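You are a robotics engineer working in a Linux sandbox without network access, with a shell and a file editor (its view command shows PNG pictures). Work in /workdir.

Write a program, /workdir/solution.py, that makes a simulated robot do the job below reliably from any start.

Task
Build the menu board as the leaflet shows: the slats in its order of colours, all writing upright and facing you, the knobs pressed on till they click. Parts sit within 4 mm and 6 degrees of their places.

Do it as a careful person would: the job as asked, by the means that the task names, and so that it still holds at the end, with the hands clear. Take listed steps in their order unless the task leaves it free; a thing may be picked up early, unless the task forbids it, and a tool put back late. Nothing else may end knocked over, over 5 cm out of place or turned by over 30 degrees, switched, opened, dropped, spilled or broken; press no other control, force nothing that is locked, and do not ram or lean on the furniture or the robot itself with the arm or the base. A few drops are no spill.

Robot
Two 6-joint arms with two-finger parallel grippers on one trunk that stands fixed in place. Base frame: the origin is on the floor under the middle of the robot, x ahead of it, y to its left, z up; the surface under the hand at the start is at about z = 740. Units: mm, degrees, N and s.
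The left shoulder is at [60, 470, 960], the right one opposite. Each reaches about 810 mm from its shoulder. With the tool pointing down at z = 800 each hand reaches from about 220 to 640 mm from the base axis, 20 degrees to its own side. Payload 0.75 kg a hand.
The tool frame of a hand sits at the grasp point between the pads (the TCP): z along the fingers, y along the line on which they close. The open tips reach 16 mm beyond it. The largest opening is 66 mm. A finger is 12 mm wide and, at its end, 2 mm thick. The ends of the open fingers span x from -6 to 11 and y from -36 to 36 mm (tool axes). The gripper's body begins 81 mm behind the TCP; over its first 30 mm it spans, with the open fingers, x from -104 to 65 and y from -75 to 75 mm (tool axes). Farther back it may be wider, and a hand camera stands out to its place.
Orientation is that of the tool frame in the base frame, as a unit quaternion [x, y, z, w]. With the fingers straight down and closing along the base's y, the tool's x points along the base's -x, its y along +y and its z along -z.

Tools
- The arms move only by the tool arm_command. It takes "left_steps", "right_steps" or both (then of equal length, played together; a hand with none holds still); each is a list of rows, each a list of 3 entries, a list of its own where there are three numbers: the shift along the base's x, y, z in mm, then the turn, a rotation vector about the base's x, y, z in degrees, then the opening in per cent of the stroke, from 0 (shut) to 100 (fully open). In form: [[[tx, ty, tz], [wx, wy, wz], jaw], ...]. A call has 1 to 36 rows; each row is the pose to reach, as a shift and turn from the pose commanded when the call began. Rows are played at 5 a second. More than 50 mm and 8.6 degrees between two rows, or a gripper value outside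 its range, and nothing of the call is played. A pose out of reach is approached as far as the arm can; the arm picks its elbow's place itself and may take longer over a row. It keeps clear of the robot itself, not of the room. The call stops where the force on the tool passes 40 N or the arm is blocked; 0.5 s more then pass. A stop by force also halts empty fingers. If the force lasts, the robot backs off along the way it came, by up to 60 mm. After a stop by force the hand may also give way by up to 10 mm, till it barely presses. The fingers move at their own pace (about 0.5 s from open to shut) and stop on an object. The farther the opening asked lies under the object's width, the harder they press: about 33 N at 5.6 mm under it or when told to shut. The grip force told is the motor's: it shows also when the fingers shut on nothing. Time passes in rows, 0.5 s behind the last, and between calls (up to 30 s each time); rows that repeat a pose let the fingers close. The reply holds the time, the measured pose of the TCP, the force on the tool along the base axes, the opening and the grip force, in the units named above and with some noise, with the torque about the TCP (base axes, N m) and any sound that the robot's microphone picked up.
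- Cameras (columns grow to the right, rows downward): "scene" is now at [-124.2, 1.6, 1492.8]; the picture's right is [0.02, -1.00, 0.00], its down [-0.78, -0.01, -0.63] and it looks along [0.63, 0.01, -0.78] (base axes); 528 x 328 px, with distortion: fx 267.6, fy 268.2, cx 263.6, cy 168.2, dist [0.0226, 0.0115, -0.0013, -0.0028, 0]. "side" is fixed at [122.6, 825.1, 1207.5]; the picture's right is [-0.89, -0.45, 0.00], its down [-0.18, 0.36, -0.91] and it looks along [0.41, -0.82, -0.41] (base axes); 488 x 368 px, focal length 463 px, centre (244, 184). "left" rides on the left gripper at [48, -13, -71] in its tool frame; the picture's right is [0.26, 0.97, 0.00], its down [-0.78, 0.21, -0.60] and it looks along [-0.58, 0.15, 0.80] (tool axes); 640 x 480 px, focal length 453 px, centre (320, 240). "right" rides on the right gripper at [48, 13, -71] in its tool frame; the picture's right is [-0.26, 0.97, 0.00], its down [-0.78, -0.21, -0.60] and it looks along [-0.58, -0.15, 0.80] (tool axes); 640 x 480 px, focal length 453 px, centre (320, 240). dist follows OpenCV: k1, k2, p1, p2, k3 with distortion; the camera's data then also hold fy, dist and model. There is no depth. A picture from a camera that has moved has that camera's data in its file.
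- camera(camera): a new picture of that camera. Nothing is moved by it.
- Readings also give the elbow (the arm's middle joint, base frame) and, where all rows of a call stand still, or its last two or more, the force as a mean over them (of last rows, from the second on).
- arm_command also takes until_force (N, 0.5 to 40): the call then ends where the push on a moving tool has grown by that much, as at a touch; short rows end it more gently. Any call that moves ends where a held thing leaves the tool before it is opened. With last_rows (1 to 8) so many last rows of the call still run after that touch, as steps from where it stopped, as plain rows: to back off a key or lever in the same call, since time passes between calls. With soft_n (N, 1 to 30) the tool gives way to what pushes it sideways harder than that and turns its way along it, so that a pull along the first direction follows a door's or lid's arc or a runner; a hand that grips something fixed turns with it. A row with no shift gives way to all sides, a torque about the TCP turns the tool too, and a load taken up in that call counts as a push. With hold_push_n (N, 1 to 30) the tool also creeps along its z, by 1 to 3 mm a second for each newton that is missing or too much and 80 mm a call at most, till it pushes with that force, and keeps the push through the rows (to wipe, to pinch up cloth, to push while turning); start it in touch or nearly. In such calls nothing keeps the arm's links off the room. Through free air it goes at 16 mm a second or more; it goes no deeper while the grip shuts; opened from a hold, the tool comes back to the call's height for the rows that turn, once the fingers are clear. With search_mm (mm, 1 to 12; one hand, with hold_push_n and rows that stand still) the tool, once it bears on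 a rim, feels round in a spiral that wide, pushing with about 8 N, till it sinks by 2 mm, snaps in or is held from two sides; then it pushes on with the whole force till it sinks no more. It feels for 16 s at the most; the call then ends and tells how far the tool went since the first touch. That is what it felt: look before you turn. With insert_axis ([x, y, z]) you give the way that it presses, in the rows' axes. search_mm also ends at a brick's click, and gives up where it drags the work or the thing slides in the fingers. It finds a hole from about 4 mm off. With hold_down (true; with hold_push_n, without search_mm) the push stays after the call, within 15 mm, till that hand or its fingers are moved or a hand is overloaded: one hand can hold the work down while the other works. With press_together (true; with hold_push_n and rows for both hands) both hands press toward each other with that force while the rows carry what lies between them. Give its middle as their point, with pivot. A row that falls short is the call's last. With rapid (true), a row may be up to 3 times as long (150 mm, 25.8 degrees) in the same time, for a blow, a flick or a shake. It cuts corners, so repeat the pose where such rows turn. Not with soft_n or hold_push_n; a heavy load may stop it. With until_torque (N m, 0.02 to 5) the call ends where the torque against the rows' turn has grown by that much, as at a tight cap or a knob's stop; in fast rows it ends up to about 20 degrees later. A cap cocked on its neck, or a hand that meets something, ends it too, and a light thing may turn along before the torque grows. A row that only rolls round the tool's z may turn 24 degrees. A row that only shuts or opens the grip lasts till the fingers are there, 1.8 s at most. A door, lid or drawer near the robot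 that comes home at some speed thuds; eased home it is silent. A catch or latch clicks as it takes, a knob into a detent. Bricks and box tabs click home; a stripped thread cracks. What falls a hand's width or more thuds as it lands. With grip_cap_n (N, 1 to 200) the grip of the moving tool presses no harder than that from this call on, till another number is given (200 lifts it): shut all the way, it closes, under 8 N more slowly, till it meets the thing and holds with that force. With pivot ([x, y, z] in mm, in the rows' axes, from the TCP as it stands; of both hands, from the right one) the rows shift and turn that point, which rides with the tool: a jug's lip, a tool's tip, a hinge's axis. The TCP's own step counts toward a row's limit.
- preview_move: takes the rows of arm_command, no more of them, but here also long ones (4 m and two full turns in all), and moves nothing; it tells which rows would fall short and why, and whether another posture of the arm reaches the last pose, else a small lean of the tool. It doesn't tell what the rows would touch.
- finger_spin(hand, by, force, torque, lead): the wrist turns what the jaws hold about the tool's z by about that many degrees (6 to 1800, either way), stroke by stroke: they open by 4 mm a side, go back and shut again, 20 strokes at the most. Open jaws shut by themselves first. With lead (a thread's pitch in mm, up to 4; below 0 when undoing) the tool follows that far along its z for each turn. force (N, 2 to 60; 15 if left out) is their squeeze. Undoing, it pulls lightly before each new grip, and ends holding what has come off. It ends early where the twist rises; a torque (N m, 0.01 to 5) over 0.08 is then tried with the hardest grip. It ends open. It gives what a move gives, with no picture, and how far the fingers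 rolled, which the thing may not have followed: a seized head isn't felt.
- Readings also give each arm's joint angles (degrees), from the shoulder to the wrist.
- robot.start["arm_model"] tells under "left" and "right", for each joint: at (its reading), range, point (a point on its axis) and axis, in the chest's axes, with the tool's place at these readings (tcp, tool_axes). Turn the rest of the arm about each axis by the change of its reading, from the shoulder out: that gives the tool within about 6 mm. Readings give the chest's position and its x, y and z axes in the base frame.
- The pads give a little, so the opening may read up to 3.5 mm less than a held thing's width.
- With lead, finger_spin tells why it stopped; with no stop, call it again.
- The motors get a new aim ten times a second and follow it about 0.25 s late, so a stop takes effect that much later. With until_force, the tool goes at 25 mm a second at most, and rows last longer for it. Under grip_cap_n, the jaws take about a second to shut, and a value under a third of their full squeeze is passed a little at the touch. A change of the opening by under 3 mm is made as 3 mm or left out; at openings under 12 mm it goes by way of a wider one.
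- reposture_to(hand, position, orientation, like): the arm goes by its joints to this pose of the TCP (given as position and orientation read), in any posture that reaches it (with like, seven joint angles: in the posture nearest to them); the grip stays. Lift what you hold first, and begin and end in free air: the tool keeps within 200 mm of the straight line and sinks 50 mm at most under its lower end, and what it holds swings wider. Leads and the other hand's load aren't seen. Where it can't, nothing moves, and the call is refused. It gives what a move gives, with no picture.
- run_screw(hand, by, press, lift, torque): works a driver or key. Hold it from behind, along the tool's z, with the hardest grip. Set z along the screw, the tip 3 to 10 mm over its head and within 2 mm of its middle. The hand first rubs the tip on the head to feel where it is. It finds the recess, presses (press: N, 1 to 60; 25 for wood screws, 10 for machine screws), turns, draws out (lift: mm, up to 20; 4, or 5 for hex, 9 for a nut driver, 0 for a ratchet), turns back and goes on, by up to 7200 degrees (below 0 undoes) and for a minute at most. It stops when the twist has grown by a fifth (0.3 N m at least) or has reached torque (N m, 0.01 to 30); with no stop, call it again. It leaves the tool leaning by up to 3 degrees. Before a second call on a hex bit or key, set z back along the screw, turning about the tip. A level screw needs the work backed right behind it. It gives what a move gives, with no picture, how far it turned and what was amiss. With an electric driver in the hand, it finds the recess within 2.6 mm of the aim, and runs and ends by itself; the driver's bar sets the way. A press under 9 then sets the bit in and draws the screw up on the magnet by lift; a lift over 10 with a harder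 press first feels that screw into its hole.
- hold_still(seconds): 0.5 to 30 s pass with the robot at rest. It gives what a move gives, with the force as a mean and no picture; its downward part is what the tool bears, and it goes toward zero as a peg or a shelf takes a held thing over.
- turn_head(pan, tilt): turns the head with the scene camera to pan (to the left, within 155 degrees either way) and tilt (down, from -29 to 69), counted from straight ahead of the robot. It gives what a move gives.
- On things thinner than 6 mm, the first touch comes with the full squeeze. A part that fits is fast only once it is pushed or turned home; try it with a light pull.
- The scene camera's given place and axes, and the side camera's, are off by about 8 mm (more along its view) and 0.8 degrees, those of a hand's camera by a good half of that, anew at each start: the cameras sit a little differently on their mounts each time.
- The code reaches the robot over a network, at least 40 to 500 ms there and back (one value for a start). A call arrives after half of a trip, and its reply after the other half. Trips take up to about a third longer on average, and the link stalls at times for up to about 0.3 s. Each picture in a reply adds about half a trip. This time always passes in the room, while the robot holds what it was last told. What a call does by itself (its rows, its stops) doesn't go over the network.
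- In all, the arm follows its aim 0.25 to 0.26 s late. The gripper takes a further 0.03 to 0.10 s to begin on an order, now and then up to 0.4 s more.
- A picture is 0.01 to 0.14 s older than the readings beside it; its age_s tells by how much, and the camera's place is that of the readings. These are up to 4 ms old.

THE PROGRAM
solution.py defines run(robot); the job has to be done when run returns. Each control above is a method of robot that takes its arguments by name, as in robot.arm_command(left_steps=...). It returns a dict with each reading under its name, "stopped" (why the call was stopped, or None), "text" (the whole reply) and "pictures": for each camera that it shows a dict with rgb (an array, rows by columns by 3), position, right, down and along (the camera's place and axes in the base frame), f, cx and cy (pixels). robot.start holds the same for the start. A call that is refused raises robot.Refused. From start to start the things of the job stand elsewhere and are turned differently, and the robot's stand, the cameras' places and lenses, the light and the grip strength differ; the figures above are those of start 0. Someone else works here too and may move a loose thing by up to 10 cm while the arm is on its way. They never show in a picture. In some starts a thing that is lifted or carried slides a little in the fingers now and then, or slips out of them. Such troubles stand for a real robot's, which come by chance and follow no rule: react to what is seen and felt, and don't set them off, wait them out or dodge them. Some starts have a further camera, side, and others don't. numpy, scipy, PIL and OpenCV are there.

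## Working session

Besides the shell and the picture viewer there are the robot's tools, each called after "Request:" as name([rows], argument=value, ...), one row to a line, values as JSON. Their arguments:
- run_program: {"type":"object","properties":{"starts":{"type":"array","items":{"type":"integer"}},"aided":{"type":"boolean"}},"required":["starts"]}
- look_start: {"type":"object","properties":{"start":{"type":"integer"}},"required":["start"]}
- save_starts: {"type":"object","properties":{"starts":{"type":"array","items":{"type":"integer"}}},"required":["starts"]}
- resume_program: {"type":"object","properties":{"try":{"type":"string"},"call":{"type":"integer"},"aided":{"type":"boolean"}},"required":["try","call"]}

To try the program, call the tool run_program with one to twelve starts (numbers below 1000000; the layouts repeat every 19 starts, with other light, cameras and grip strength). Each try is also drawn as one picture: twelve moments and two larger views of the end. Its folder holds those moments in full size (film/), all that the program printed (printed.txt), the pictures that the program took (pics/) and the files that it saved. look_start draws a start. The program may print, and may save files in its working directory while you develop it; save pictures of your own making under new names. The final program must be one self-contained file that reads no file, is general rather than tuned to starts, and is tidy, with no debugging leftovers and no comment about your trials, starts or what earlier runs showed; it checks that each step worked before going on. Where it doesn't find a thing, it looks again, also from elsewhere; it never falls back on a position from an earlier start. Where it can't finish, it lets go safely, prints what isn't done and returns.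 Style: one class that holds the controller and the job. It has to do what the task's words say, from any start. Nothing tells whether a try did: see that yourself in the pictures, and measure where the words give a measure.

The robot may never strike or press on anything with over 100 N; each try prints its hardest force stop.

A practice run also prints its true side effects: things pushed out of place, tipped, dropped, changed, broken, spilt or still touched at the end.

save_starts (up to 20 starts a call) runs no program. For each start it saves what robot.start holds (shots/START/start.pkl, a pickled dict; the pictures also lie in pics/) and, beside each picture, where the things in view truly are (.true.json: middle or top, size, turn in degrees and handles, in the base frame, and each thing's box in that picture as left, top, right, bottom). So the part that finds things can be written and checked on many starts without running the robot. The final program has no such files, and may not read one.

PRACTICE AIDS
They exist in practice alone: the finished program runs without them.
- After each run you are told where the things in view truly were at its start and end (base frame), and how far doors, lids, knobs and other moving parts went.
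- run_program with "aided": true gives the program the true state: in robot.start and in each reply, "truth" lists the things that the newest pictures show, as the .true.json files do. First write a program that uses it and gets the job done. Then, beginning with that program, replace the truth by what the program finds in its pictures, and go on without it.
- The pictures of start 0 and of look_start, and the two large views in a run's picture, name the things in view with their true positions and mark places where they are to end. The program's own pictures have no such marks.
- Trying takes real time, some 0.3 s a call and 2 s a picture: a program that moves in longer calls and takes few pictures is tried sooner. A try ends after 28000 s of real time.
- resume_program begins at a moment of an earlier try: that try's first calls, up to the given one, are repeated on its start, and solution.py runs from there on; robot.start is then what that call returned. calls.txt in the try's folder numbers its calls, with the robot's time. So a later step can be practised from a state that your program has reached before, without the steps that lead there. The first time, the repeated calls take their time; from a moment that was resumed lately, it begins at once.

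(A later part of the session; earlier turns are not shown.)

```bash
cd /workdir; wc -l src/*.py; cat src/a_geo.py
```

```text
   573 src/a_geo.py
   210 src/b_est.py
   218 src/c_find.py
   211 src/d_move.py
   284 src/e_hand.py
   165 src/e_lost.py
   312 src/f_foot.py
     4 src/z_run.py
  1977 total
"""Builds the menu board: foot, three posts, four pairs of slats, top rail and three knobs.

The parts' known shapes are fitted to the outlines in the pictures. One Kalman filter holds the parts' places together
with the errors of both arms and of the cameras, so every picture also calibrates the robot. Moves are planned against
these estimates and corrected for the joints' friction. Lengths are in mm, angles in radians unless a name says otherwise.
"""
import collections
import contextlib
import itertools
from types import SimpleNamespace

import cv2
import numpy as np
from scipy.sparse.csgraph import dijkstra
from scipy.spatial import ConvexHull
from scipy.spatial.distance import cdist
from scipy.spatial.transform import Rotation

DEG = np.pi / 180
X, Y, Z = np.eye(3)
TABLE = 740.0
WOOD, YELLOW, BLUE, RED, GREEN, TINTED, DARK, PLAIN = range(8)
COLOURS = {YELLOW: "yellow", BLUE: "blue", RED: "red", GREEN: "green"}
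HOLES = (-124.0, 45.0, 124.0)
SLOTS = (-90.0, -30.0, 30.0, 90.0)
PADS, TIPS = (3.0, 0.0, 10.0), (3.6, 0.0, 17.5)  # the middle of the pads and of the fingertips in the tool frame
STANDS = {"foot": 15, "rail": 13, "knob": 13, "leaflet": 39}
HOVER = collections.defaultdict(lambda: 55, post=85)  # from how high a hand comes down on a thing
BOTTOM = {"post": -93, "dish": -16, "price": -16, "rail": -13, "knob": -13}
BANDS = [[(x, -0.1, z - 0.16 * (x + 213)) for x in range(-228, -197, 3)] for z in (-8.2, 0.8, 9.8, 18.8)]  # the slats in the leaflet's last drawing
RIM = {"post": 15, "dish": 144, "price": 144, "rail": 181, "knob": 181}  # where a part first meets its seat, over the foot's middle


class Record(SimpleNamespace):
    """Named values, compared by identity."""
    __eq__, __hash__ = object.__eq__, object.__hash__


class Failed(Exception):
    """A step did not work."""


# ---------------------------------------------------------------- frames

def rot(vector):
    return Rotation.from_rotvec(vector).as_matrix()


def rotvec(R):
    return Rotation.from_matrix(R).as_rotvec()


def frame(p=(0, 0, 0), R=np.eye(3)):
    """Homogeneous frame(s); p and R may be stacks."""
    p = np.asarray(p, float)
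    T = np.zeros(np.broadcast_shapes(p.shape[:-1], R.shape[:-2]) + (4, 4))
    T[..., :3, :3], T[..., :3, 3], T[..., 3, 3] = R, p, 1
    return T


def turn(axis, angle):
    return frame(R=rot(np.multiply.outer(angle, axis)))


def inv(T):
    R = np.swapaxes(T[..., :3, :3], -1, -2)
    return frame(-(R @ T[..., :3, 3:])[..., 0], R)


def apply(T, points):
    return np.asarray(points, float) @ np.swapaxes(T[..., :3, :3], -1, -2) + T[..., None, :3, 3]


def adjoint(T):
    """Takes a small shift and turn in T's own axes to a twist about the base origin."""
    R = T[:3, :3]
    return np.block([[R, np.cross(T[:3, 3], R.T).T], [np.zeros((3, 3)), R]])


def apart(A, B):
    """Distance and angle between two frames."""
    return np.linalg.norm(A[:3, 3] - B[:3, 3]), np.linalg.norm(rotvec(A[:3, :3] @ B[:3, :3].T))


def level(T):
    """The frame at T with the room's axes."""
    return frame(T[:3, 3])


def between(A, B, share):
    """Frames on the straight way from A to B."""
    share = np.asarray(share, float)[:, None]
    return frame(A[:3, 3] + share * (B - A)[:3, 3], rot(share * rotvec(B[:3, :3] @ A[:3, :3].T)) @ A[:3, :3])


def heading(T):
    return np.arctan2(T[1, 0], T[0, 0])


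def wrap(angle):
    return (angle + np.pi) % (2 * np.pi) - np.pi


def spread(shift, degrees):
    """Standard deviations of a pose along and about its own axes."""
    return np.r_[np.broadcast_to(shift, 3), np.broadcast_to(degrees, 3) * DEG]


# ---------------------------------------------------------------- shapes

def solid(points, paint):
    points = np.array(points, float)
    hull = ConvexHull(points)
    faces = hull.equations
    edges = [(*np.delete(hull.simplices[f], k), f, g) for f, near in enumerate(hull.neighbors)
             for k, g in enumerate(near) if g > f and faces[f, :3] @ faces[g, :3] < 0.99999]
    middle = (points.min(0) + points.max(0)) / 2
    return Record(points=points, faces=faces, triangles=points[hull.simplices], edges=np.array(edges), planes=np.unique(faces.round(6), axis=0),
                  paint=paint, middle=middle, half=points.max(0) - middle, radius=np.linalg.norm(points - middle, axis=1).max())


def box(x, y, z, paint, bevel=0.0):
    corners = np.array(list(itertools.product(x, y, z)), float)
    if bevel:
        inward = np.sign(corners.mean(0) - corners) * bevel
        corners = np.vstack([corners + inward * axes for axes in 1 - np.eye(3)])
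    return solid(corners, paint)


def round_solid(profile, paint, x=0.0):
    angles = np.arange(16) * np.pi / 8
    return solid([(x + r * np.cos(a), r * np.sin(a), z) for r, z in profile for a in angles], paint)


def shape(kind, paint=None):
    """The convex solids of a thing in its own frame: x along its length, z up, the writing towards -y."""
    if kind == "foot":
        return [box((-150, 150), (-45, 45), (-15, 15), WOOD, 1.5)] + [box((x - 6.7, x + 6.7), (-9.5, 9.5), (15, 15.05), DARK) for x in HOLES]
    if kind == "rail":
        return [box((-140, 140), (-14, 14), (-13, 13), WOOD, 0.4)] + [round_solid([(5.2, 13), (5.2, 13.05)], DARK, x) for x in HOLES]
    if kind == "post":
        cheek = ((12, -73), (12, 55.8), (5.5, 55.8), (3.75, 49.8), (3.75, -73))
        return [solid([(x, side * y, z) for x in (-12, 12) for y, z in cheek], WOOD) for side in (-1, 1)] + [
            box((-5.5, 5.5), (-3.75, 3.75), (-73, 55.8), WOOD), round_solid([(4, 55.8), (4, 91), (2.5, 93)], WOOD),
            box((-6, 6), (-9, 9), (-93, -73), WOOD)]
    if kind == "knob":
        return [round_solid([(10.35, -13), (10.35, -2.7)], DARK), round_solid([(10.35, -2.7), (11.25, 3.2), (9.4, 10), (3, 12.6)], DARK)]
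    if kind in ("dish", "price"):
        half = 77.5 if kind == "dish" else 32.5
        return [box((-half, half), (-3, 3), (-16, 16), paint)]
    if kind == "leaflet":
        drawings = (itertools.product((-90.7, 90.7), (-27.8, 27.8)), ((-242.3, 35.5), (-160.3, 23.8), (-162.7, -17.2), (-241.7, -7.2)),
                    ((-250, -19.8), (-249.7, -12.8), (-242, -6.5), (-154, -16.8), (-154.3, -24.5), (-164.7, -34.5)))
        return [box((-314, 106), (0, 120), (-45.5, 251.5), PLAIN)] + [solid([(x, y, z) for x, z in corners for y in (-0.05, 0)], WOOD) for corners in drawings]
    if kind == "post rack":
        return [box((-28, 28), (-110, 110), (0, 26), WOOD)]
    width = (-54.2, 54.2) if kind == "dish rack" else (-22.5, 22.5)
    return [box(width, (-115, 115), (0, 5), paint)] + [box(width, (y - 11.65, y + 11.65), (5, 15.2), paint) for y in SLOTS]


def points_of(solids):
    return np.vstack([body.points for body in solids])


def corners_of(solids):
    points = points_of(solids)
    return np.array(list(itertools.product(*zip(points.min(0), points.max(0)))))


def skin(solids, count):
    """About so many points that are spread evenly over the outside of a thing, and their normals."""
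    triangles, normals = np.vstack([body.triangles for body in solids]), np.vstack([body.faces[:, :3] for body in solids])
    areas = np.linalg.norm(np.cross(triangles[:, 1] - triangles[:, 0], triangles[:, 2] - triangles[:, 0]), axis=1).cumsum()
    k = np.searchsorted(areas, (np.arange(count) + 0.5) / count * areas[-1])
    shares = np.diff(np.sort(np.outer(np.arange(count), (0.7549, 0.5698)) % 1), prepend=0, append=1)
    points, normals = np.einsum("nk,nkc->nc", shares, triangles[k]), normals[k]
    inner = np.any([((points + 8 * normals) @ body.planes[:, :3].T + body.planes[:, 3] < 0).all(1) for body in solids], axis=0)
    return points[~inner], normals[~inner]


def misfit(solids, A, B):
    """How far a thing at A is from filling the room that it does at B."""
    return cdist(apply(A, points_of(solids)), apply(B, points_of(solids))).min(1).max()


def settled(solids, T):
    """The frame of a thing at T once its lowest side lies on the table."""
    up = T[:3, np.abs(T[2, :3]).argmax()]
    R = rot(np.cross(up, Z) * np.sign(up[2]) / np.sinc(np.arccos(min(abs(up[2]), 1)) / np.pi)) @ T[:3, :3]
    return frame((*T[:2, 3], TABLE - (points_of(solids) @ R[2]).min()), R)


def standing(kind):
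    """A thing's frame when it stands on a spot of the table."""
    return frame(STANDS.get(kind, 0) * Z) @ turn(X, -30 * DEG * (kind == "leaflet"))


def fan(point, turns, leans):
    """Frames at a point that look down, turned about the vertical and leant about their y (degrees)."""
    return np.array([frame(point, rot(a * DEG * Z) @ rot((180 + lean) * DEG * Y)) for a in turns for lean in leans])


def pokes(point):
    """Tool frames that touch a point from above with the fingers shut, and for each the corner of the fingertips that does."""
    pads = fan(point, range(0, 360, 15), range(-40, 41, 10))
    corners = np.c_[TIPS[0] - 5 * np.sign(pads[:, 2, 0].round(3)), np.tile(TIPS[1:], (len(pads), 1))]
    return pads @ frame(-corners), corners


def holds(kind, flat):
    """Ways to hold a thing that is upright or lies flat: the frames between the pads in its own frame, a cost for each, and the width held."""
    if kind == "post":
        pads = np.vstack([fan((0, 0, z), (0, 90, 180, 270), range(-60 - 70 * flat, 61 + 70 * flat, 10)) for z in (26, 32) + (44, -10, -50) * flat])
        return pads, 20 * np.abs(pads[:, 0, 1]) + 2 * np.abs(pads[:, 2, 3] - 26).clip(0, 15), 24
    if kind == "knob":  # leant a little the other way, the camera would look along the knob, whose flank then mirrors the table
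        return fan((0, 0, 3), range(0, 360, 15), [*range(-130, 1, 10), *range(70, 131, 10)] if flat else range(-50, 1, 10)), 0, 22
    if kind == "rail":
        pads = np.vstack([fan((x, 0, z), (0, 180), range(-60, 61, 10)) for x in (0, -15, 15) for z in (2, 6)])
        x, _, z = np.moveaxis(apply(inv(pads), [(x, 0, 13) for x in HOLES]), -1, 0)
        blind = (np.abs(np.arctan2(45 - x, 81 + z) - 36 * DEG) > 22 * DEG).all(1)  # no hole in the camera's view
        return pads, 2 * np.abs(pads[:, 0, 3]) + 2 * (pads[:, 2, 3] - 2) + 40 * blind, 28
    if flat:  # by its edges, with the fingertips as deep as its underside
        pads = np.vstack([fan((x, 0, 7.5 * np.cos(lean * DEG) + 5.3 * abs(np.sin(lean * DEG)) - 3), (0, 180), [lean]) for lean in range(-54, 55, 9)
                          for x in ((0, -20, 20, -45, 45, -68, 68) if kind == "dish" else (0, -8, 8, -16, 16, -25, 25))])
        pads = np.vstack([turn(X, side * np.pi / 2) @ pads for side in (-1, 1)])
        return pads, 0.5 * np.abs(pads[:, 0, 3]), 32
    pads = np.vstack([fan((x, 0, 10.5), (0, 180), range(-40, 41, 5)) for x in ((0, -20, 20) if kind == "dish" else (0,))])
    return pads, 0.2 * np.abs(pads[:, 0, 3]), 6


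def on_table(x, y, yaw, height):
    return frame(np.stack(np.broadcast_arrays(x, y, TABLE + height), -1)) @ turn(Z, yaw)


def footing(T):
    """The x, y and yaw of a thing on the table."""
    return T[0, 3], T[1, 3], heading(T)


def wheeled(pose, end, drive, spin):
    """The foot's x, y and yaw after the held end has moved it as friction allows: along itself, or round a point past its middle."""
    x, y, yaw = pose
    ahead, back = drive - 65 * end, 65 * end
    return x + ahead * np.cos(yaw) + back * np.cos(yaw + spin), y + ahead * np.sin(yaw) + back * np.sin(yaw + spin), yaw + spin


def finger_shapes(gap):
    """Both fingers in the tool frame: a wedge each, and the bulge at its root."""
    wedge = [(x, y, 17.5) for x in (-1.4, 8.6) for y in (0.05, 1.75)] + [(-21.9, 5.75, -40), (-21.9, 26.9, -40), (24.85, 5.75, -40), (20.15, 26.9, -40)]
    bulge = [(x, y, z) for x, z in ((24, -40), (27, -45), (27, -52), (20, -62), (-24, -62), (-24, -40)) for y in (5.5, 42)]
    return [solid([(x, side * (gap / 2 + y), z) for x, y, z in points], paint)
            for side in (-1, 1) for points, paint in ((wedge, DARK), (bulge, PLAIN))]


def chain(start, end):
    """Overlapping balls (x, y, z, radius) from one ball to another."""
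    start, end = np.array(start, float), np.array(end, float)
    length, balls, share = np.linalg.norm((end - start)[:3]), [end], 0.0
    while share < 1:
        balls.append(start + share * (end - start))
        share += max(1.1 * balls[-1][3], 3.5) / length
    return balls


def gripper_balls(gap, side):
    """The gripper with its two cameras, as balls in the tool frame."""
    finger = sum((chain((x, 1.2, 15.5, 1.6), root) for x, root in (
        (0, (-17, 10, -40, 5.5)), (0, (-17, 22, -40, 5.5)), (7.2, (20, 10, -40, 5.5)), (7.2, (16, 22, -40, 5.5)), (3.6, (1.5, 16, -40, 11)))), [])
    finger = np.array(finger + chain((-14, 15, -51, 12), (16, 15, -51, 12)) + chain((-13, 31, -53, 12), (15, 31, -53, 12))) + (0, gap / 2, 0, 0)
    half = chain((-9, 0, -78, 16), (-9, 60, -78, 16)) + chain((9, 0, -78, 16), (9, 60, -78, 16)) + chain((-82, 7, -106, 23), (-30, 5, -125, 15))
    body = chain((-6, 0, -112, 34), (-6, 0, -200, 38)) + chain((54, 13 * side, -73, 15), (20, 0, -97, 7))
    return np.vstack([np.vstack([finger, half]) * (1, mirror, 1, 1) for mirror in (-1, 1)] + body)


def thing_balls(solids, step=9):
    """Balls along the edges of the box round a thing."""
    lines = [np.linspace(a, b, int(np.abs(a - b).max() / step) + 2) for a, b in itertools.combinations(corners_of(solids), 2) if (a != b).sum() == 1]
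    return np.pad(np.unique(np.vstack(lines), axis=0), ((0, 0), (0, 1)), constant_values=1)


def carried(T, balls):
    """The balls, given in the frame(s) T, in the room."""
    centres = apply(T, balls[:, :3])
    return np.concatenate([centres, np.broadcast_to(balls[:, 3:], centres.shape[:-1] + (1,))], -1)


# ---------------------------------------------------------------- pictures

def camera_frame(data):
    return frame(data["position"], Rotation.from_matrix(np.column_stack([data["right"], data["down"], data["along"]])).as_matrix())


def ramp(value, low, high):
    return np.clip((value - low) / (high - low), 0, 1)


def colour_cast(view):
    """Log colour ratios of the table's grey; nan where little of it shows."""
    spots = grid(range(280, 700, 5), range(-520, 460, 5))
    pixels = pixels_at(view, np.moveaxis(cv2.blur(view.rgb, (3, 3)), 2, 0), spots[in_picture(view, *project(view, spots))]).T + 4
    ratios = np.log(pixels[:, ::2] / pixels[:, 1:2])[pixels.mean(1) > 60]
    grey = np.zeros(2)
    for radius in (0.25, 0.12, 0.07, 0.07):
        near = np.linalg.norm(ratios - grey, axis=1) < radius
        grey = np.median(ratios[near], axis=0) if near.sum() > 100 else np.full(2, np.nan)
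    return grey


def paint_maps(rgb, grey):
    """For each paint, how much each pixel looks like it."""
    image = cv2.GaussianBlur(rgb, (0, 0), 0.8) + 4
    u = np.log(image[..., 0] / image[..., 1]) - np.float32(grey[0])
    v = np.log(image[..., 2] / image[..., 1]) - np.float32(grey[1])
    light = image.mean(2)
    strength, hue = np.hypot(u, v) * ramp(light, 10, 34), np.degrees(np.arctan2(v, u))
    bands = ((-51, 18, 0.2, 0.36), (-80, 11, 0.4, 0.6), (125, 35, 0.08, 0.2), (-8, 22, 0.25, 0.45), (-135, 32, 0.15, 0.3))
    maps = [ramp(np.abs((hue - middle + 180) % 360 - 180), half + 4, half - 4) * ramp(strength, low, high) for middle, half, low, high in bands]
    tinted = cv2.dilate(np.max(maps, axis=0), np.ones((3, 3)))
    return np.stack(maps + [tinted, -np.log(light) / 0.7]).astype(np.float32)


def project(view, points):
    """Pixels and depths of points."""
    local = (points - view.T[:3, 3]) @ view.T[:3, :3]
    x, y = np.moveaxis(local[..., :2] / np.maximum(local[..., 2:], 1.0), -1, 0)
    if view.dist is not None:
        k1, k2, p1, p2, k3 = view.dist
        r2 = np.minimum(x * x + y * y, 3)
        gain = 1 + r2 * (k1 + r2 * (k2 + r2 * k3))
        x, y = x * gain + 2 * p1 * x * y + p2 * (r2 + 2 * x * x), y * gain + p1 * (r2 + 2 * y * y) + 2 * p2 * x * y
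    return np.stack([x, y], -1) * view.f + view.centre, local[..., 2]


def pixel_motion(view, points):
    """How the points' pixels move under a twist about the base origin, (n, 2, 6)."""
    local = (points - view.T[:3, 3]) @ view.T[:3, :3]
    slope = (view.T[:3, :2].T - (local[:, :2] / local[:, 2:])[:, :, None] * view.T[:3, 2]) * (view.f / local[:, 2:])[:, :, None]
    return np.concatenate([slope, np.cross(points[:, None], slope)], 2)


def in_picture(view, px, depth, border=5):
    return (depth > 20) & (px >= border).all(-1) & (px < np.array(view.size) - border).all(-1)


def pixels_at(view, image, points):
    column, row = project(view, points)[0].round().astype(int).T
    return image[..., row, column]


def cast(eye, rays, placed):
    """Distance (in ray lengths) and index of the first solid that each ray meets."""
    nearest, which = np.full(len(rays), np.inf), np.full(len(rays), -1)
    unit = rays / np.linalg.norm(rays, axis=1, keepdims=True)
    for k, (body, T) in enumerate(placed):
        origin = (eye - T[:3, 3]) @ T[:3, :3]
        towards = T[:3, :3] @ (body.middle - origin)
        i = np.flatnonzero(towards @ towards - np.maximum(unit @ towards, 0) ** 2 < body.radius ** 2)
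        if len(i):
            slope = rays[i] @ (T[:3, :3] @ body.planes[:, :3].T)
            t = -(body.planes[:, :3] @ origin + body.planes[:, 3]) / np.where(np.abs(slope) < 1e-9, 1e-9, slope)
            enter, leave = np.where(slope < 0, t, -np.inf).max(1), np.where(slope >= 0, t, np.inf).min(1)
            hit = (enter < leave) & (enter > 0) & (enter < nearest[i])
            nearest[i[hit]], which[i[hit]] = enter[hit], k
    return nearest, which


def behind_balls(eye, points, balls, beyond=0.0):
    """Which points are covered by one of the balls (x, y, z, radius) that lies less than `beyond` past them."""
    rays = points - eye
    length = np.linalg.norm(rays, axis=-1, keepdims=True)
    towards = balls[:, :3] - eye
    along = (rays / length) @ towards.T
    return (((towards ** 2).sum(1) - along ** 2 < balls[:, 3] ** 2) & (along > 0) & (along < length + beyond)).any(-1)


def some(edges, chosen):
    return Record(**{name: value[chosen] for name, value in vars(edges).items()})


def outline(view, placed, spacing, border=5):
    """Points, `spacing` pixels apart, on the visible outlines where a solid stands against another paint."""
    eye, rows = view.T[:3, 3], [np.zeros((0, 7))]
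    for k, (body, T) in enumerate(placed):
        facing = body.faces[:, :3] @ ((eye - T[:3, 3]) @ T[:3, :3]) + body.faces[:, 3] > 0
        rim = body.edges[facing[body.edges[:, 2]] != facing[body.edges[:, 3]]]
        if body.paint == PLAIN or not len(rim):
            continue
        corners = apply(T, body.points) - eye
        a, b = corners[rim[:, 0]], corners[rim[:, 1]]
        side = np.cross(a, b)
        size = np.linalg.norm(side, axis=1) + 1e-9
        pixels = view.f[0] * size / np.linalg.norm(a + b, axis=1) * 2 / np.maximum((a + b) @ view.T[:3, 2] / 2, 40)
        count = (pixels / spacing + np.arange(len(rim)) * 0.618 % 1).astype(int)
        i = np.repeat(np.arange(len(rim)), count)
        share = (np.arange(len(i)) - (np.cumsum(count) - count)[i] + 0.5) / count[i]
        side *= (-np.sign(side @ (corners.mean(0))) / size)[:, None]
        rows.append(np.column_stack([eye + a[i] + share[:, None] * (b - a)[i], side[i], np.full(len(i), k)]))
    rows = np.vstack(rows)
    px, depth = project(view, rows[:, :3])
    shown = in_picture(view, px, depth, border)
    rows, depth = rows[shown], depth[shown]
    points, side, index = rows[:, :3], rows[:, 3:6], rows[:, 6].astype(int)
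    normal = side @ view.T[:3, :2]
    normal /= np.linalg.norm(normal, axis=1, keepdims=True)
    pixel = side * (depth / view.f[0])[:, None]
    paints = np.array([body.paint for body, _ in placed] + [-1])
    _, inner = cast(eye, points - 1.5 * pixel - eye, placed)
    distance, outer = cast(eye, points + 3 * pixel - eye, placed)
    edges = Record(points=points, normal=normal, solid=index, paint=paints[index], depth=depth)
    return some(edges, (inner == index) & (distance > 0.97) & (paints[outer] != paints[index]))


def contrast(view, edges, px, width):
    """How much more of its paint lies just inside than just outside of each outline point, for stacks of trial pixels."""
    def paint_at(where):
        column, row = (np.clip(where[..., k] + 0.5, 0, view.size[k] - 1).astype(int) for k in (0, 1))
        return view.maps[edges.paint, row, column]
    return np.clip(paint_at(px - width * edges.normal) - paint_at(px + width * edges.normal), -0.5, 1)


def scan(view, placed, spots, turns, width):
    """How well solids that are placed round the origin fit the picture, when moved to each spot with each turn."""
    distance = np.linalg.norm(spots - view.T[:3, 3], axis=1).mean()
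    cells = np.unique((spots - spots.min(0)) // (distance / 3.5), axis=0, return_inverse=True)[1].ravel()
    scores = np.zeros((len(spots), len(turns)))
    for cell, k in itertools.product(range(cells.max() + 1), range(len(turns))):
        middle = spots[cells == cell].mean(0)
        there = frame(middle, rot(turns[k] * Z))
        edges = outline(view, [(body, there @ T) for body, T in placed], view.spacing / 1.5, -300)
        edges = some(edges, slice(None, None, len(edges.paint) // 110 + 1))
        px, depth = project(view, edges.points + (spots[cells == cell] - middle)[:, None])
        fit = contrast(view, edges, px, max(width * view.f[0] / distance, 1.3)) * in_picture(view, px, depth)
        scores[cells == cell, k] = fit.sum(1) / max(len(edges.paint), 6)
    return scores


def grid(xs, ys, z=TABLE):
    return np.array(list(itertools.product(xs, ys, [z])), float)


def edge_offsets(view, edges, px, reach):
    """How far along its normal, within `reach` pixels, each outline point finds its edge; nan where there is none."""
    def sample(image, where):
        where = where.astype(np.float32)
        return cv2.remap(image, where[..., 0], where[..., 1], cv2.INTER_LINEAR, borderMode=cv2.BORDER_REPLICATE)
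    span = np.ceil(reach.max()) + 4
    steps = np.arange(-span, span + 0.1, 0.5)
    line = px[:, None] + steps[:, None] * edges.normal[:, None]
    profile = np.zeros(line.shape[:2], np.float32)
    for paint in np.unique(edges.paint):
        profile[edges.paint == paint] = sample(view.maps[paint], line[edges.paint == paint])
    broad, sharp = np.zeros_like(profile), np.zeros_like(profile)
    broad[:, 4:-4], sharp[:, 2:-2] = profile[:, :-8] - profile[:, 8:], profile[:, :-4] - profile[:, 4:]
    share = steps / reach[:, None]
    best = ((np.minimum(broad, 1) + 0.5 * np.minimum(sharp, 1)) * (1 - 0.3 * share ** 2) * (np.abs(share) <= 1)).argmax(1).clip(7, len(steps) - 8)
    each = np.arange(len(best))
    window = line[each[:, None], best[:, None] + np.arange(-5, 6)]
    tangent = edges.normal[:, None, ::-1] * (1, -1)
    colours = sum(sample(view.rgb, window + k * tangent) for k in (-1.5, 0, 1.5)) / 3
    change = colours[:, :2].mean(1) - colours[:, -2:].mean(1)
    slope = np.einsum("nkc,nc->nk", colours[:, :-1] - colours[:, 1:], change)
    slope = np.maximum(slope - 0.35 * slope.max(1, keepdims=True), 0)
    offset = steps[best] + 0.5 * (slope @ (np.arange(10) - 4.5)) / (slope.sum(1) + 1e-6)
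    return np.where((broad[each, best] > 0.4) & (np.linalg.norm(change, axis=1) > 8), offset, np.nan)


def clue_at(view, points):
    """What the picture says for (up to 1) or against (down to -1) the sought part being at these points."""
    px, depth = project(view, points)
    column, row = (np.clip(px[..., k] + 0.5, 0, view.size[k] - 1).astype(int) for k in (0, 1))
    return view.clues[row, column] * (depth < view.depth[row, column] + 4) * in_picture(view, px, depth)


def backing(views, poses, points, normals):
    """For each pose: the clues under the part's silhouettes in all views, as a share of its skin."""
    points, normals, total = apply(poses, points), normals @ np.swapaxes(poses[:, :3, :3], 1, 2), 0
    for view in views:
        towards = view.T[:3, 3] - poses[:, :3, 3]
        facing = np.maximum(normals @ (towards / np.linalg.norm(towards, axis=1, keepdims=True))[:, :, None], 0)[..., 0]
        total = total + (clue_at(view, points) * facing).mean(1)
    return total / len(views)


def likeliest(solids, views, spots, random):
    """The pose, of any attitude, that is best backed by the views, and its backing. It is climbed to from seeds on these spots."""
    sides, corners, hull = frame(R=Rotation.create_group("O").as_matrix()), corners_of(solids), points_of(solids)
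    lever = 1 / np.maximum(np.abs(corners[:, [[1, 2], [0, 2], [0, 1]]]).max((0, 2)), 20)

    def best_of(poses, count, points, normals):
        poses[..., 2, 3] += np.maximum(TABLE - apply(poses, hull)[..., 2].min(-1), 0)
        scores = np.array([backing(views, row, points, normals) for row in poses]) - 2e-4 * (poses[..., 2, 3] - TABLE)
        best = poses[scores.argmax(0), np.arange(scores.shape[1])]
        return best[np.argsort(-scores.max(0))[:count]], scores.max()

    poses = np.array([frame(spots) @ turn(Z, random.uniform(0, 7, len(spots))) @ random.choice(sides, len(spots)) for _ in range(12)])
    poses = best_of(poses, 40, *skin(solids, 100))[0]
    for turns, steps, keep, count in ((sides[:1], (15, 3), 2, 150), (sides, (8, 1.5), 4, 250), (sides[:1], (2, 0.4), 1, 3000)):
        poses, samples = (poses[:, None] @ turns).reshape(-1, 4, 4), skin(solids, count)
        for step in np.geomspace(*steps, 20):
            noise = step * random.normal(size=(8, len(poses), 6)) * (random.random((8, len(poses), 6)) < 0.45)
            moves = frame(noise[..., :3], rot((noise[..., 3:] * lever).reshape(-1, 3)).reshape(8, -1, 3, 3))
            poses, score = best_of(np.vstack([poses[None], poses @ moves]), len(poses), *samples)
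        poses = poses[:keep]
    return poses[0], score


def likeness(first, second):
    """The best correlation, over small shifts, of two pictures of a slat's face (nan: hidden); nan if too little of them shows."""
    def along_rows(image, both):
        return np.where(both, image - np.where(both, image, 0).sum(1, keepdims=True) / both.sum(1, keepdims=True).clip(1), 0).ravel()
    scores = [np.nan]
    for shift in itertools.product(range(-2, 3), range(-4, 5)):
        moved = np.roll(second, shift, (0, 1))
        both = np.isfinite(first + moved)
        if both.mean() > 0.3:
            a, b = along_rows(first, both), along_rows(moved, both)
            scores.append(a @ b / np.sqrt((a @ a) * (b @ b) + 1e-9))
    return np.fmax.reduce(scores)


# ---------------------------------------------------------------- arms

UPPER_ARM, FOREARM, HAND = 305.9, 300.0, 199.8
CROOK = np.arctan2(60, 300)
LOWEST = np.array([-150, -95, 22, -165, 11, -171]) * DEG
HIGHEST = np.array([150, 67, 155, 165, 121, 171]) * DEG
SWEEP = np.array([520, 480, 380, 220, 220, 110])  # mm that the gripper goes per radian of each joint
PARKED = np.array([0, -25, 110, 0, 85, 0]) * DEG


def forward(q, stretch=(0, 0)):
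    """For joint angles (n, 6): the tool frames, and a point on and the direction of each joint's axis, from the shoulder."""
    links = ((Z, 0 * Z), (Y, (UPPER_ARM + stretch[0]) * np.array([np.sin(CROOK), 0, np.cos(CROOK)])),
             (Y, (FOREARM + stretch[1]) * Z), (Z, 0 * Z), (Y, 0 * Z), (Z, HAND * Z))
    R, p, points, axes = np.eye(3), np.zeros((len(q), 3)), [], []
    for angle, (axis, link) in zip(q.T, links):
        R = R @ rot(angle[:, None] * axis)
        points.append(p)
        axes.append(R @ axis)
        p = p + R @ link
    return frame(p, R), np.stack(points, 1), np.stack(axes, 1)


def inverse(T, stretch=(0, 0)):
    """Joint angles, elbow up, for tool frames (n, 4, 4) given from the shoulder; out of reach, the arm is straight."""
    upper, fore = UPPER_ARM + stretch[0], FOREARM + stretch[1]
    wrist = T[:, :3, 3] - HAND * T[:, :3, 2]
    waist, far = np.arctan2(wrist[:, 1], wrist[:, 0]), np.linalg.norm(wrist, axis=1)
    slope = np.arccos(wrist[:, 2] / far)
    raised = slope - np.arccos(np.clip((upper ** 2 + far ** 2 - fore ** 2) / (2 * upper * far), -1, 1)) - CROOK
    lowered = slope + np.arccos(np.clip((fore ** 2 + far ** 2 - upper ** 2) / (2 * fore * far), -1, 1))
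    M = rot(-lowered[:, None] * Y) @ rot(-waist[:, None] * Z) @ T[:, :3, :3]
    return np.column_stack([waist, raised, lowered - raised, np.arctan2(M[:, 1, 2], M[:, 0, 2]),
                            np.arccos(np.clip(M[:, 2, 2], -1, 1)), np.arctan2(M[:, 2, 1], -M[:, 2, 0])])


def weight_levers(q):
    """The lever (in metres) of the hand's weight about each joint."""
    T, points, axes = forward(q)
    return -np.cross(axes, apply(T, [(-10, 0, -120)]) - points)[..., 2] / 1000


def slack(q):
    """The angle left to the nearest joint limit."""
    return np.minimum(q - LOWEST, HIGHEST - q).min(-1)


def strain(q):
    """A cost for postures near a limit, a straight elbow or a straight wrist."""
    near = np.maximum(np.array([10, 10, 25, 15, 25, 15]) - np.minimum(q - LOWEST, HIGHEST - q) / DEG, 0)
    return 0.05 * (near ** 2).sum(-1)
```

```bash
cd /workdir; cat src/e_lost.py; cat dev/t50.py
```

```text
    # ------------------------------------------------------------ fallen parts

    def lose(self, thing, seats):
        """From now on the part is looked for round where it is; it may also have dropped into one of the seats (base, place)."""
        self.attach(thing, None, self.where(thing), spread(0, 0))
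        self.forget(thing)
        thing.fallen, thing.seats = thing is not self.rail, [seat for seat in seats if seat[0]]
        if not thing.fallen:
            self.lay_flat(thing)

    def add_clues(self, view, thing):
        """Notes in a view which pixels speak for or against the part, and how far away the known things are there."""
        eye, paint, step = view.T[:3, 3], thing.solids[0].paint, 4 if view.hand else 2
        pixels = grid(*(np.arange(0, size, step) + step / 2 for size in view.size))[:, None, :2]
        rays = cv2.undistortPoints((pixels - view.centre) / view.f, np.eye(3), None if view.dist is None else np.array(view.dist))[:, 0]
        rays, placed = np.c_[rays, np.ones(len(rays))] @ view.T[:3, :3].T, self.placed(self.things + view.fingers)
        depth, which = cast(eye, rays, placed)
        table = (eye[2] - TABLE) / np.maximum(-rays[:, 2], 0.05)
        points = eye + np.minimum(depth, table)[:, None] * rays
        silent = np.isin(np.array([body.paint for body, _ in placed] + [-1])[which], (paint, PLAIN)) | self.hidden_by_robot(view, points)
        view.depth, silent = (cv2.resize(np.float32(value).reshape(-1, view.size[1] // step).T, view.size, interpolation=cv2.INTER_NEAREST)
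                              for value in (np.minimum(depth, 9999), silent))
        millimetre, like = view.f[0] / np.median(table[table < 2.5 * table.min()]), view.maps[paint]
        if paint == DARK:
            like = ramp(cv2.morphologyEx(like, cv2.MORPH_TOPHAT, np.ones((int(45 * millimetre),) * 2)), 0.5, 1.1) * (1 - view.maps[TINTED])
        elif paint != WOOD:
            like = cv2.morphologyEx(like, cv2.MORPH_CLOSE, np.ones((int(2 * millimetre) * 2 + 1,) * 2))
        view.clues = (2 * like - 1) * (1 - cv2.dilate(silent, np.ones((step + 3,) * 2)))
        return view

    def find_fallen(self, thing):
        """Finds a part that has slipped out, however it lies, from more and more views round where it fell."""
        for hand in self.hands:
            self.park(hand)
            self.set_gap(hand, 66)
        last, views = self.where(thing), [self.add_clues(self.look(), thing)]
        reach = 150 if thing in self.knobs else 70
        weight = np.exp(-cdist(self.PATCHES[:, :2], [last[:2, 3]])[:, 0] / reach) * (self.PATCHES[:, 0] > self.front - 30)
        near, points = cdist(self.PATCHES, self.PATCHES) < 120, None
        spots = np.vstack([self.SPOTS + (0, 0, height) for height in (5, 18, 35)] + [last[:3, 3] + self.random.normal(0, (30, 30, 70), (8000, 3))])
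        spots = spots[(spots[:, 0] > self.front - 50) & (spots[:, 0] < 750) & (spots[:, 2] > TABLE)]
        for _ in range(14):
            chosen = near[(near @ weight).argmax()]
            aimed = points is not None
            view = self.view_of(points if aimed else self.PATCHES[chosen], 230 if aimed else 330, low=40 if aimed else 60)
            weight[self.shown(view, self.PATCHES)] *= 0.1
            weight[chosen] *= 0.7
            views.append(self.add_clues(view, thing))
            promise = sum(clue_at(view, spots) for view in views) - cdist(spots[:, :2], [last[:2, 3]])[:, 0] / (8 * reach)
            T, score = likeliest(thing.solids, views, spots[np.argsort(-promise)[:300]], self.random)
            backed = np.array([backing([view], T[None], *skin(thing.solids, 500))[0] for view in views[1:]])
            print("FALLEN", thing.kind, show(T), round(score, 2), backed)
            points = apply(T, corners_of(thing.solids)) if score > 0.03 and backed.min() > -0.03 else None
            if aimed and points is not None and (backed > 0.05).sum() > 1:
                return self.adopt(thing, T, last)
        thing.fallen = thing not in self.knobs
        raise Failed(f"the {thing.kind} that slipped out can't be found")

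    def adopt(self, thing, T, last):
        """Takes a fallen part to be at T, or in the seat that this fits; a slat is taken to point as it last did till it has been read."""
        self.things.append(thing)
        for base, place in thing.seats:
            place = place @ frame((inv(self.where(base) @ place) @ T)[0, 3] * X * (thing in self.slats and base is not self.foot))
            if misfit(thing.solids, T, self.where(base) @ place) < 6:
                thing.fallen = False
                return self.attach(thing, base, place, spread((2, 0.5, 2), 0.5))
        thing.read = thing not in self.slats
        self.attach(thing, None, max(T @ self.FLIPS[:1 if thing.read else 4], key=lambda T: 3 * T[:3, 0] @ last[:3, 0] + T[2, 2]), spread(0, 0))
        self.lay_flat(thing)

    FLIPS = np.array([np.eye(4), *(turn(axis, np.pi) for axis in (X, Y, Z))])

    def face(self, view, slat, T):
        """How pale the front of a slat at T shows, millimetre by millimetre; nan where it doesn't show."""
        half = int(slat.solids[0].half[0]) - 3
        points = apply(T, [(x, -3.1, z) for z in range(-13, 14) for x in range(-half, half + 1)])
        away = points - view.T[:3, 3]
        shown = self.shown(view, points, 0.995, -10) & (away @ T[:3, 1] > 0.4 * np.linalg.norm(away, axis=1))
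        pale = np.full(len(points), np.nan)
        colours = pixels_at(view, np.moveaxis(cv2.GaussianBlur(view.rgb, (0, 0), 1.2), 2, 0), points[shown]) + 4
        pale[shown] = colours.min(0) / colours.max(0)
        return pale.reshape(27, -1)

    def view_of_fronts(self, slats, hands=None):
        points = np.vstack([apply(self.where(slat), np.linspace(-0.8, 0.8, 5)[:, None] * slat.solids[0].half * X - 4 * Y) for slat in slats])
        return self.view_of(points, 200, hands, low=20, facing=-self.where(slats[0])[:3, 1])

    def note_writing(self, slats):
        """Keeps a picture of each slat's writing, to tell its top from its bottom if it should fall."""
        faces = {slat: [] for slat in slats}
        for _ in range(3):
            unread = [slat for slat in slats if not any(np.isfinite(face).mean() > 0.6 for face in faces[slat])]
            view = unread and self.view_of_fronts(unread)
            for slat in unread:
                faces[slat].append(self.face(view, slat, self.where(slat)))
                slat.writing = max(faces[slat], key=lambda face: np.isfinite(face).sum())

    def read_slat(self, slat, view):
        """Turns the estimate of a slat so that its writing is as it was in the rack, or else hidden. Gives that turn; None if no face shows."""
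        scores = np.array([likeness(slat.writing, self.face(view, slat, T)) for T in self.where(slat) @ self.FLIPS])
        print("READ", slat.kind, scores)
        if np.isnan(scores).all():
            return None
        flip = self.FLIPS[np.nan_to_num(scores, nan=0.35).argmax()]
        self.turn_round(slat, flip)
        slat.read = slat.read or np.nanmax(scores) > 0.35
        return flip

    def right_way_up(self, plan):
        """Reads with the other hand a slat that was picked up face down and is now held over its place."""
        slat, other = plan.thing, self.other(plan.hand)
        for _ in range(3):
            flip = self.read_slat(slat, self.view_of_fronts([slat], [other]))
            if flip is not None:
                plan.home = plan.home[0], plan.home[1] @ flip
                return slat.read and np.trace(flip) > 3
        raise Failed(f"the {slat.kind} can't be read")

    def watch(self, plan):
        """Has the other hand look on while a part goes in that was picked up lying, since its own hand's camera then looks past the seat."""
        lowest = apply(self.where(plan.base) @ plan.place, corners_of(plan.thing.solids)[::2]) + plan.entry * Z
        self.view_of(np.vstack([lowest, lowest + 40 * Z]), 180, [self.other(plan.hand)], low=20)
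        plan.eyes.append(self.other(plan.hand))

    def way_to_rake(self, thing):
        """A plan, or None, to draw a fallen part with a fingertip to where there is room to pick it up."""
        start, lengths = self.where(thing), np.arange(0, 161, 8)
        shifts = lengths[:, None, None] * (rot(np.outer(np.arange(0, 360, 15) * DEG, Z)) @ X)
        ends = start[:3, 3] + shifts
        room = self.room_round(thing, frame(shifts) @ start)
        free = (np.minimum.accumulate(room) > min(room[0, 0] - 1.5, 3)) & (ends[..., 0] > self.front + 25) & (np.abs(ends[..., 1]) < 480)
        overhead = self.room_at((ends * (1, 1, 0) + (TABLE + 100) * Z).reshape(-1, 3), self.things, 35).reshape(room.shape)
        cost = np.where(free & (lengths[:, None] >= 24), lengths[:, None] / 10 - np.minimum(room, 35) - overhead / 3, np.inf).ravel()
        cost += self.random.uniform(0, 3 * self.shifted[thing], len(cost))
        shifts, above, plans = shifts.reshape(-1, 3), start[:3, 3] + 300 * Z, []
        tools = pokes(above - Z * cast(above, -Z[None], self.placed([thing]))[0])[0]
        while np.isfinite(cost).any():
            shift = shifts[cost.argmin()]
            cost[np.linalg.norm(shifts - shift, axis=1) < 25] = np.inf
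            end = settled(thing.solids, frame(shift) @ start)
            shift, options = (end - start)[:3, 3], []
            for hand in self.hands:
                q = np.array([self.joints(hand, frame(p) @ tools) for p in (35 * Z, 0 * Z, shift * (0.5, 0.5, 0), shift + 2 * Z, shift + 40 * Z)])
                free = np.flatnonzero(slack(q).min(0) > 2 * DEG)
                room = self.clearance(hand, q[:, free].reshape(-1, 6), 0, [thing], alone=True).reshape(5, -1).min(0) if len(free) else free
                options += [(strain(q[:, i]).mean() + 50 * tools[i, 2, 2], hand, tools[i]) for i in free[room > 4]]
            if options:
                _, hand, tool = min(options, key=lambda option: option[0])
                plans.append(Record(thing=thing, hand=hand, tool=inv(start) @ tool, shift=shift))
                with self.in_thought():
                    self.attach(thing, None, end, spread(0, 0))
                    if self.way_to_move(thing, None, end[None], 0, 4):
                        return plans[-1]
        return plans[0] if plans else None

    def rake(self, plan):
        """Draws a fallen part along under the lightly pressing fingertips; it is then looked for anew."""
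        hand, thing = plan.hand, plan.thing
        self.touch(hand, thing, plan.tool)
        shifts = np.vstack([np.linspace(0 * Z, -5 * Z, 3), np.linspace(0 * Z, plan.shift, int(np.linalg.norm(plan.shift) / 6) + 2) - 5 * Z])
        self.follow(hand, self.joints(hand, frame(shifts) @ self.where(thing) @ plan.tool), learn=False)
        self.attach(thing, None, frame(plan.shift) @ self.where(thing), spread(0, 0))
        self.rise(hand, 45)
        self.lose(thing, [])
exec(open('mock.py').read())
import re
rng=np.random.default_rng(int(sys.argv[1]));kinds=sys.argv[3:]
runs=['036_start%d'%s for s in (51,52,54,55,56,58,59,60)]+['040_start61','040_start64','040_start66']
cases=[]
for run in runs:
    for l in open('/workdir/runs/'+run+'/log.txt'):
        g=re.match(r'FIT (\w+) call (\d+)',l)
        if g and g[1] in kinds and os.path.exists('/workdir/runs/%s/ck_%04d.pkl'%(run,int(g[2])-1)): cases.append('%s/ck_%04d.pkl'%(run,int(g[2])-1))
tot=collections.Counter()
for c in rng.choice(cases,int(sys.argv[2])):
    m=restore(Fake(),c);things,places=m.steps()[len(m.fitted)];p=m.way_to_fit(things,places,1)
    if not p: print('no plan at all',c);continue
    t=p.thing;a=m.where(t)[:3,3];b=(m.where(m.foot)@places[0])[:3,3]
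    for _ in range(200):
        pos=a+rng.uniform(0,1)*(b-a)+rng.normal(0,35,3)
        side=turn(X,rng.choice([-1,1])*np.pi/2)@(turn(Z,rng.integers(4)*np.pi/2) if t.kind in('post','knob') else np.eye(4))
        T=settled(t.solids,frame(pos)@turn(Z,-np.pi/2+rng.normal(0,.7 if t.kind in('dish','price') else 3))@side)
        if pos[0]>m.front and m.room_at(apply(T,thing_balls(t.solids)[:,:3]),[o for o in m.things if o is not t]).min()>0: break
    m.attach(t,None,T,spread(0,0));t.fallen=True;t0=time.time()
    room=m.room_at(apply(T,thing_balls(t.solids)[:,:3]),[o for o in m.things if o is not t]).min()
    p=m.way_to_fit([t],places,1);how='direct'
    if not p:
        mv=m.make_way([t],[footing(m.where(m.foot))]);p=mv and mv[1];how=mv[0].__name__ if p else 'NONE pick=%s'%bool(m.way_to_move(t,None,T[None],0,2))
    tot[t.kind,how]+=1
    print(c[4:],t.kind,len(m.fitted),T[:2,3].round(),'yaw %.0f'%(heading(T)/DEG),'up',T[2,:3].round(),'room %.0f'%room,how,*((p.hand.name,'cost %.0f low %.0f'%(p.cost,p.low),(m.joints(p.hand,(m.where(p.base)@p.place@p.grip)[None])[0]/DEG).round()) if p and how!='rake' else (p.shift,) if p else ()),'%.0fs'%(time.time()-t0),flush=True)
print(sorted(tot.items()))
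```

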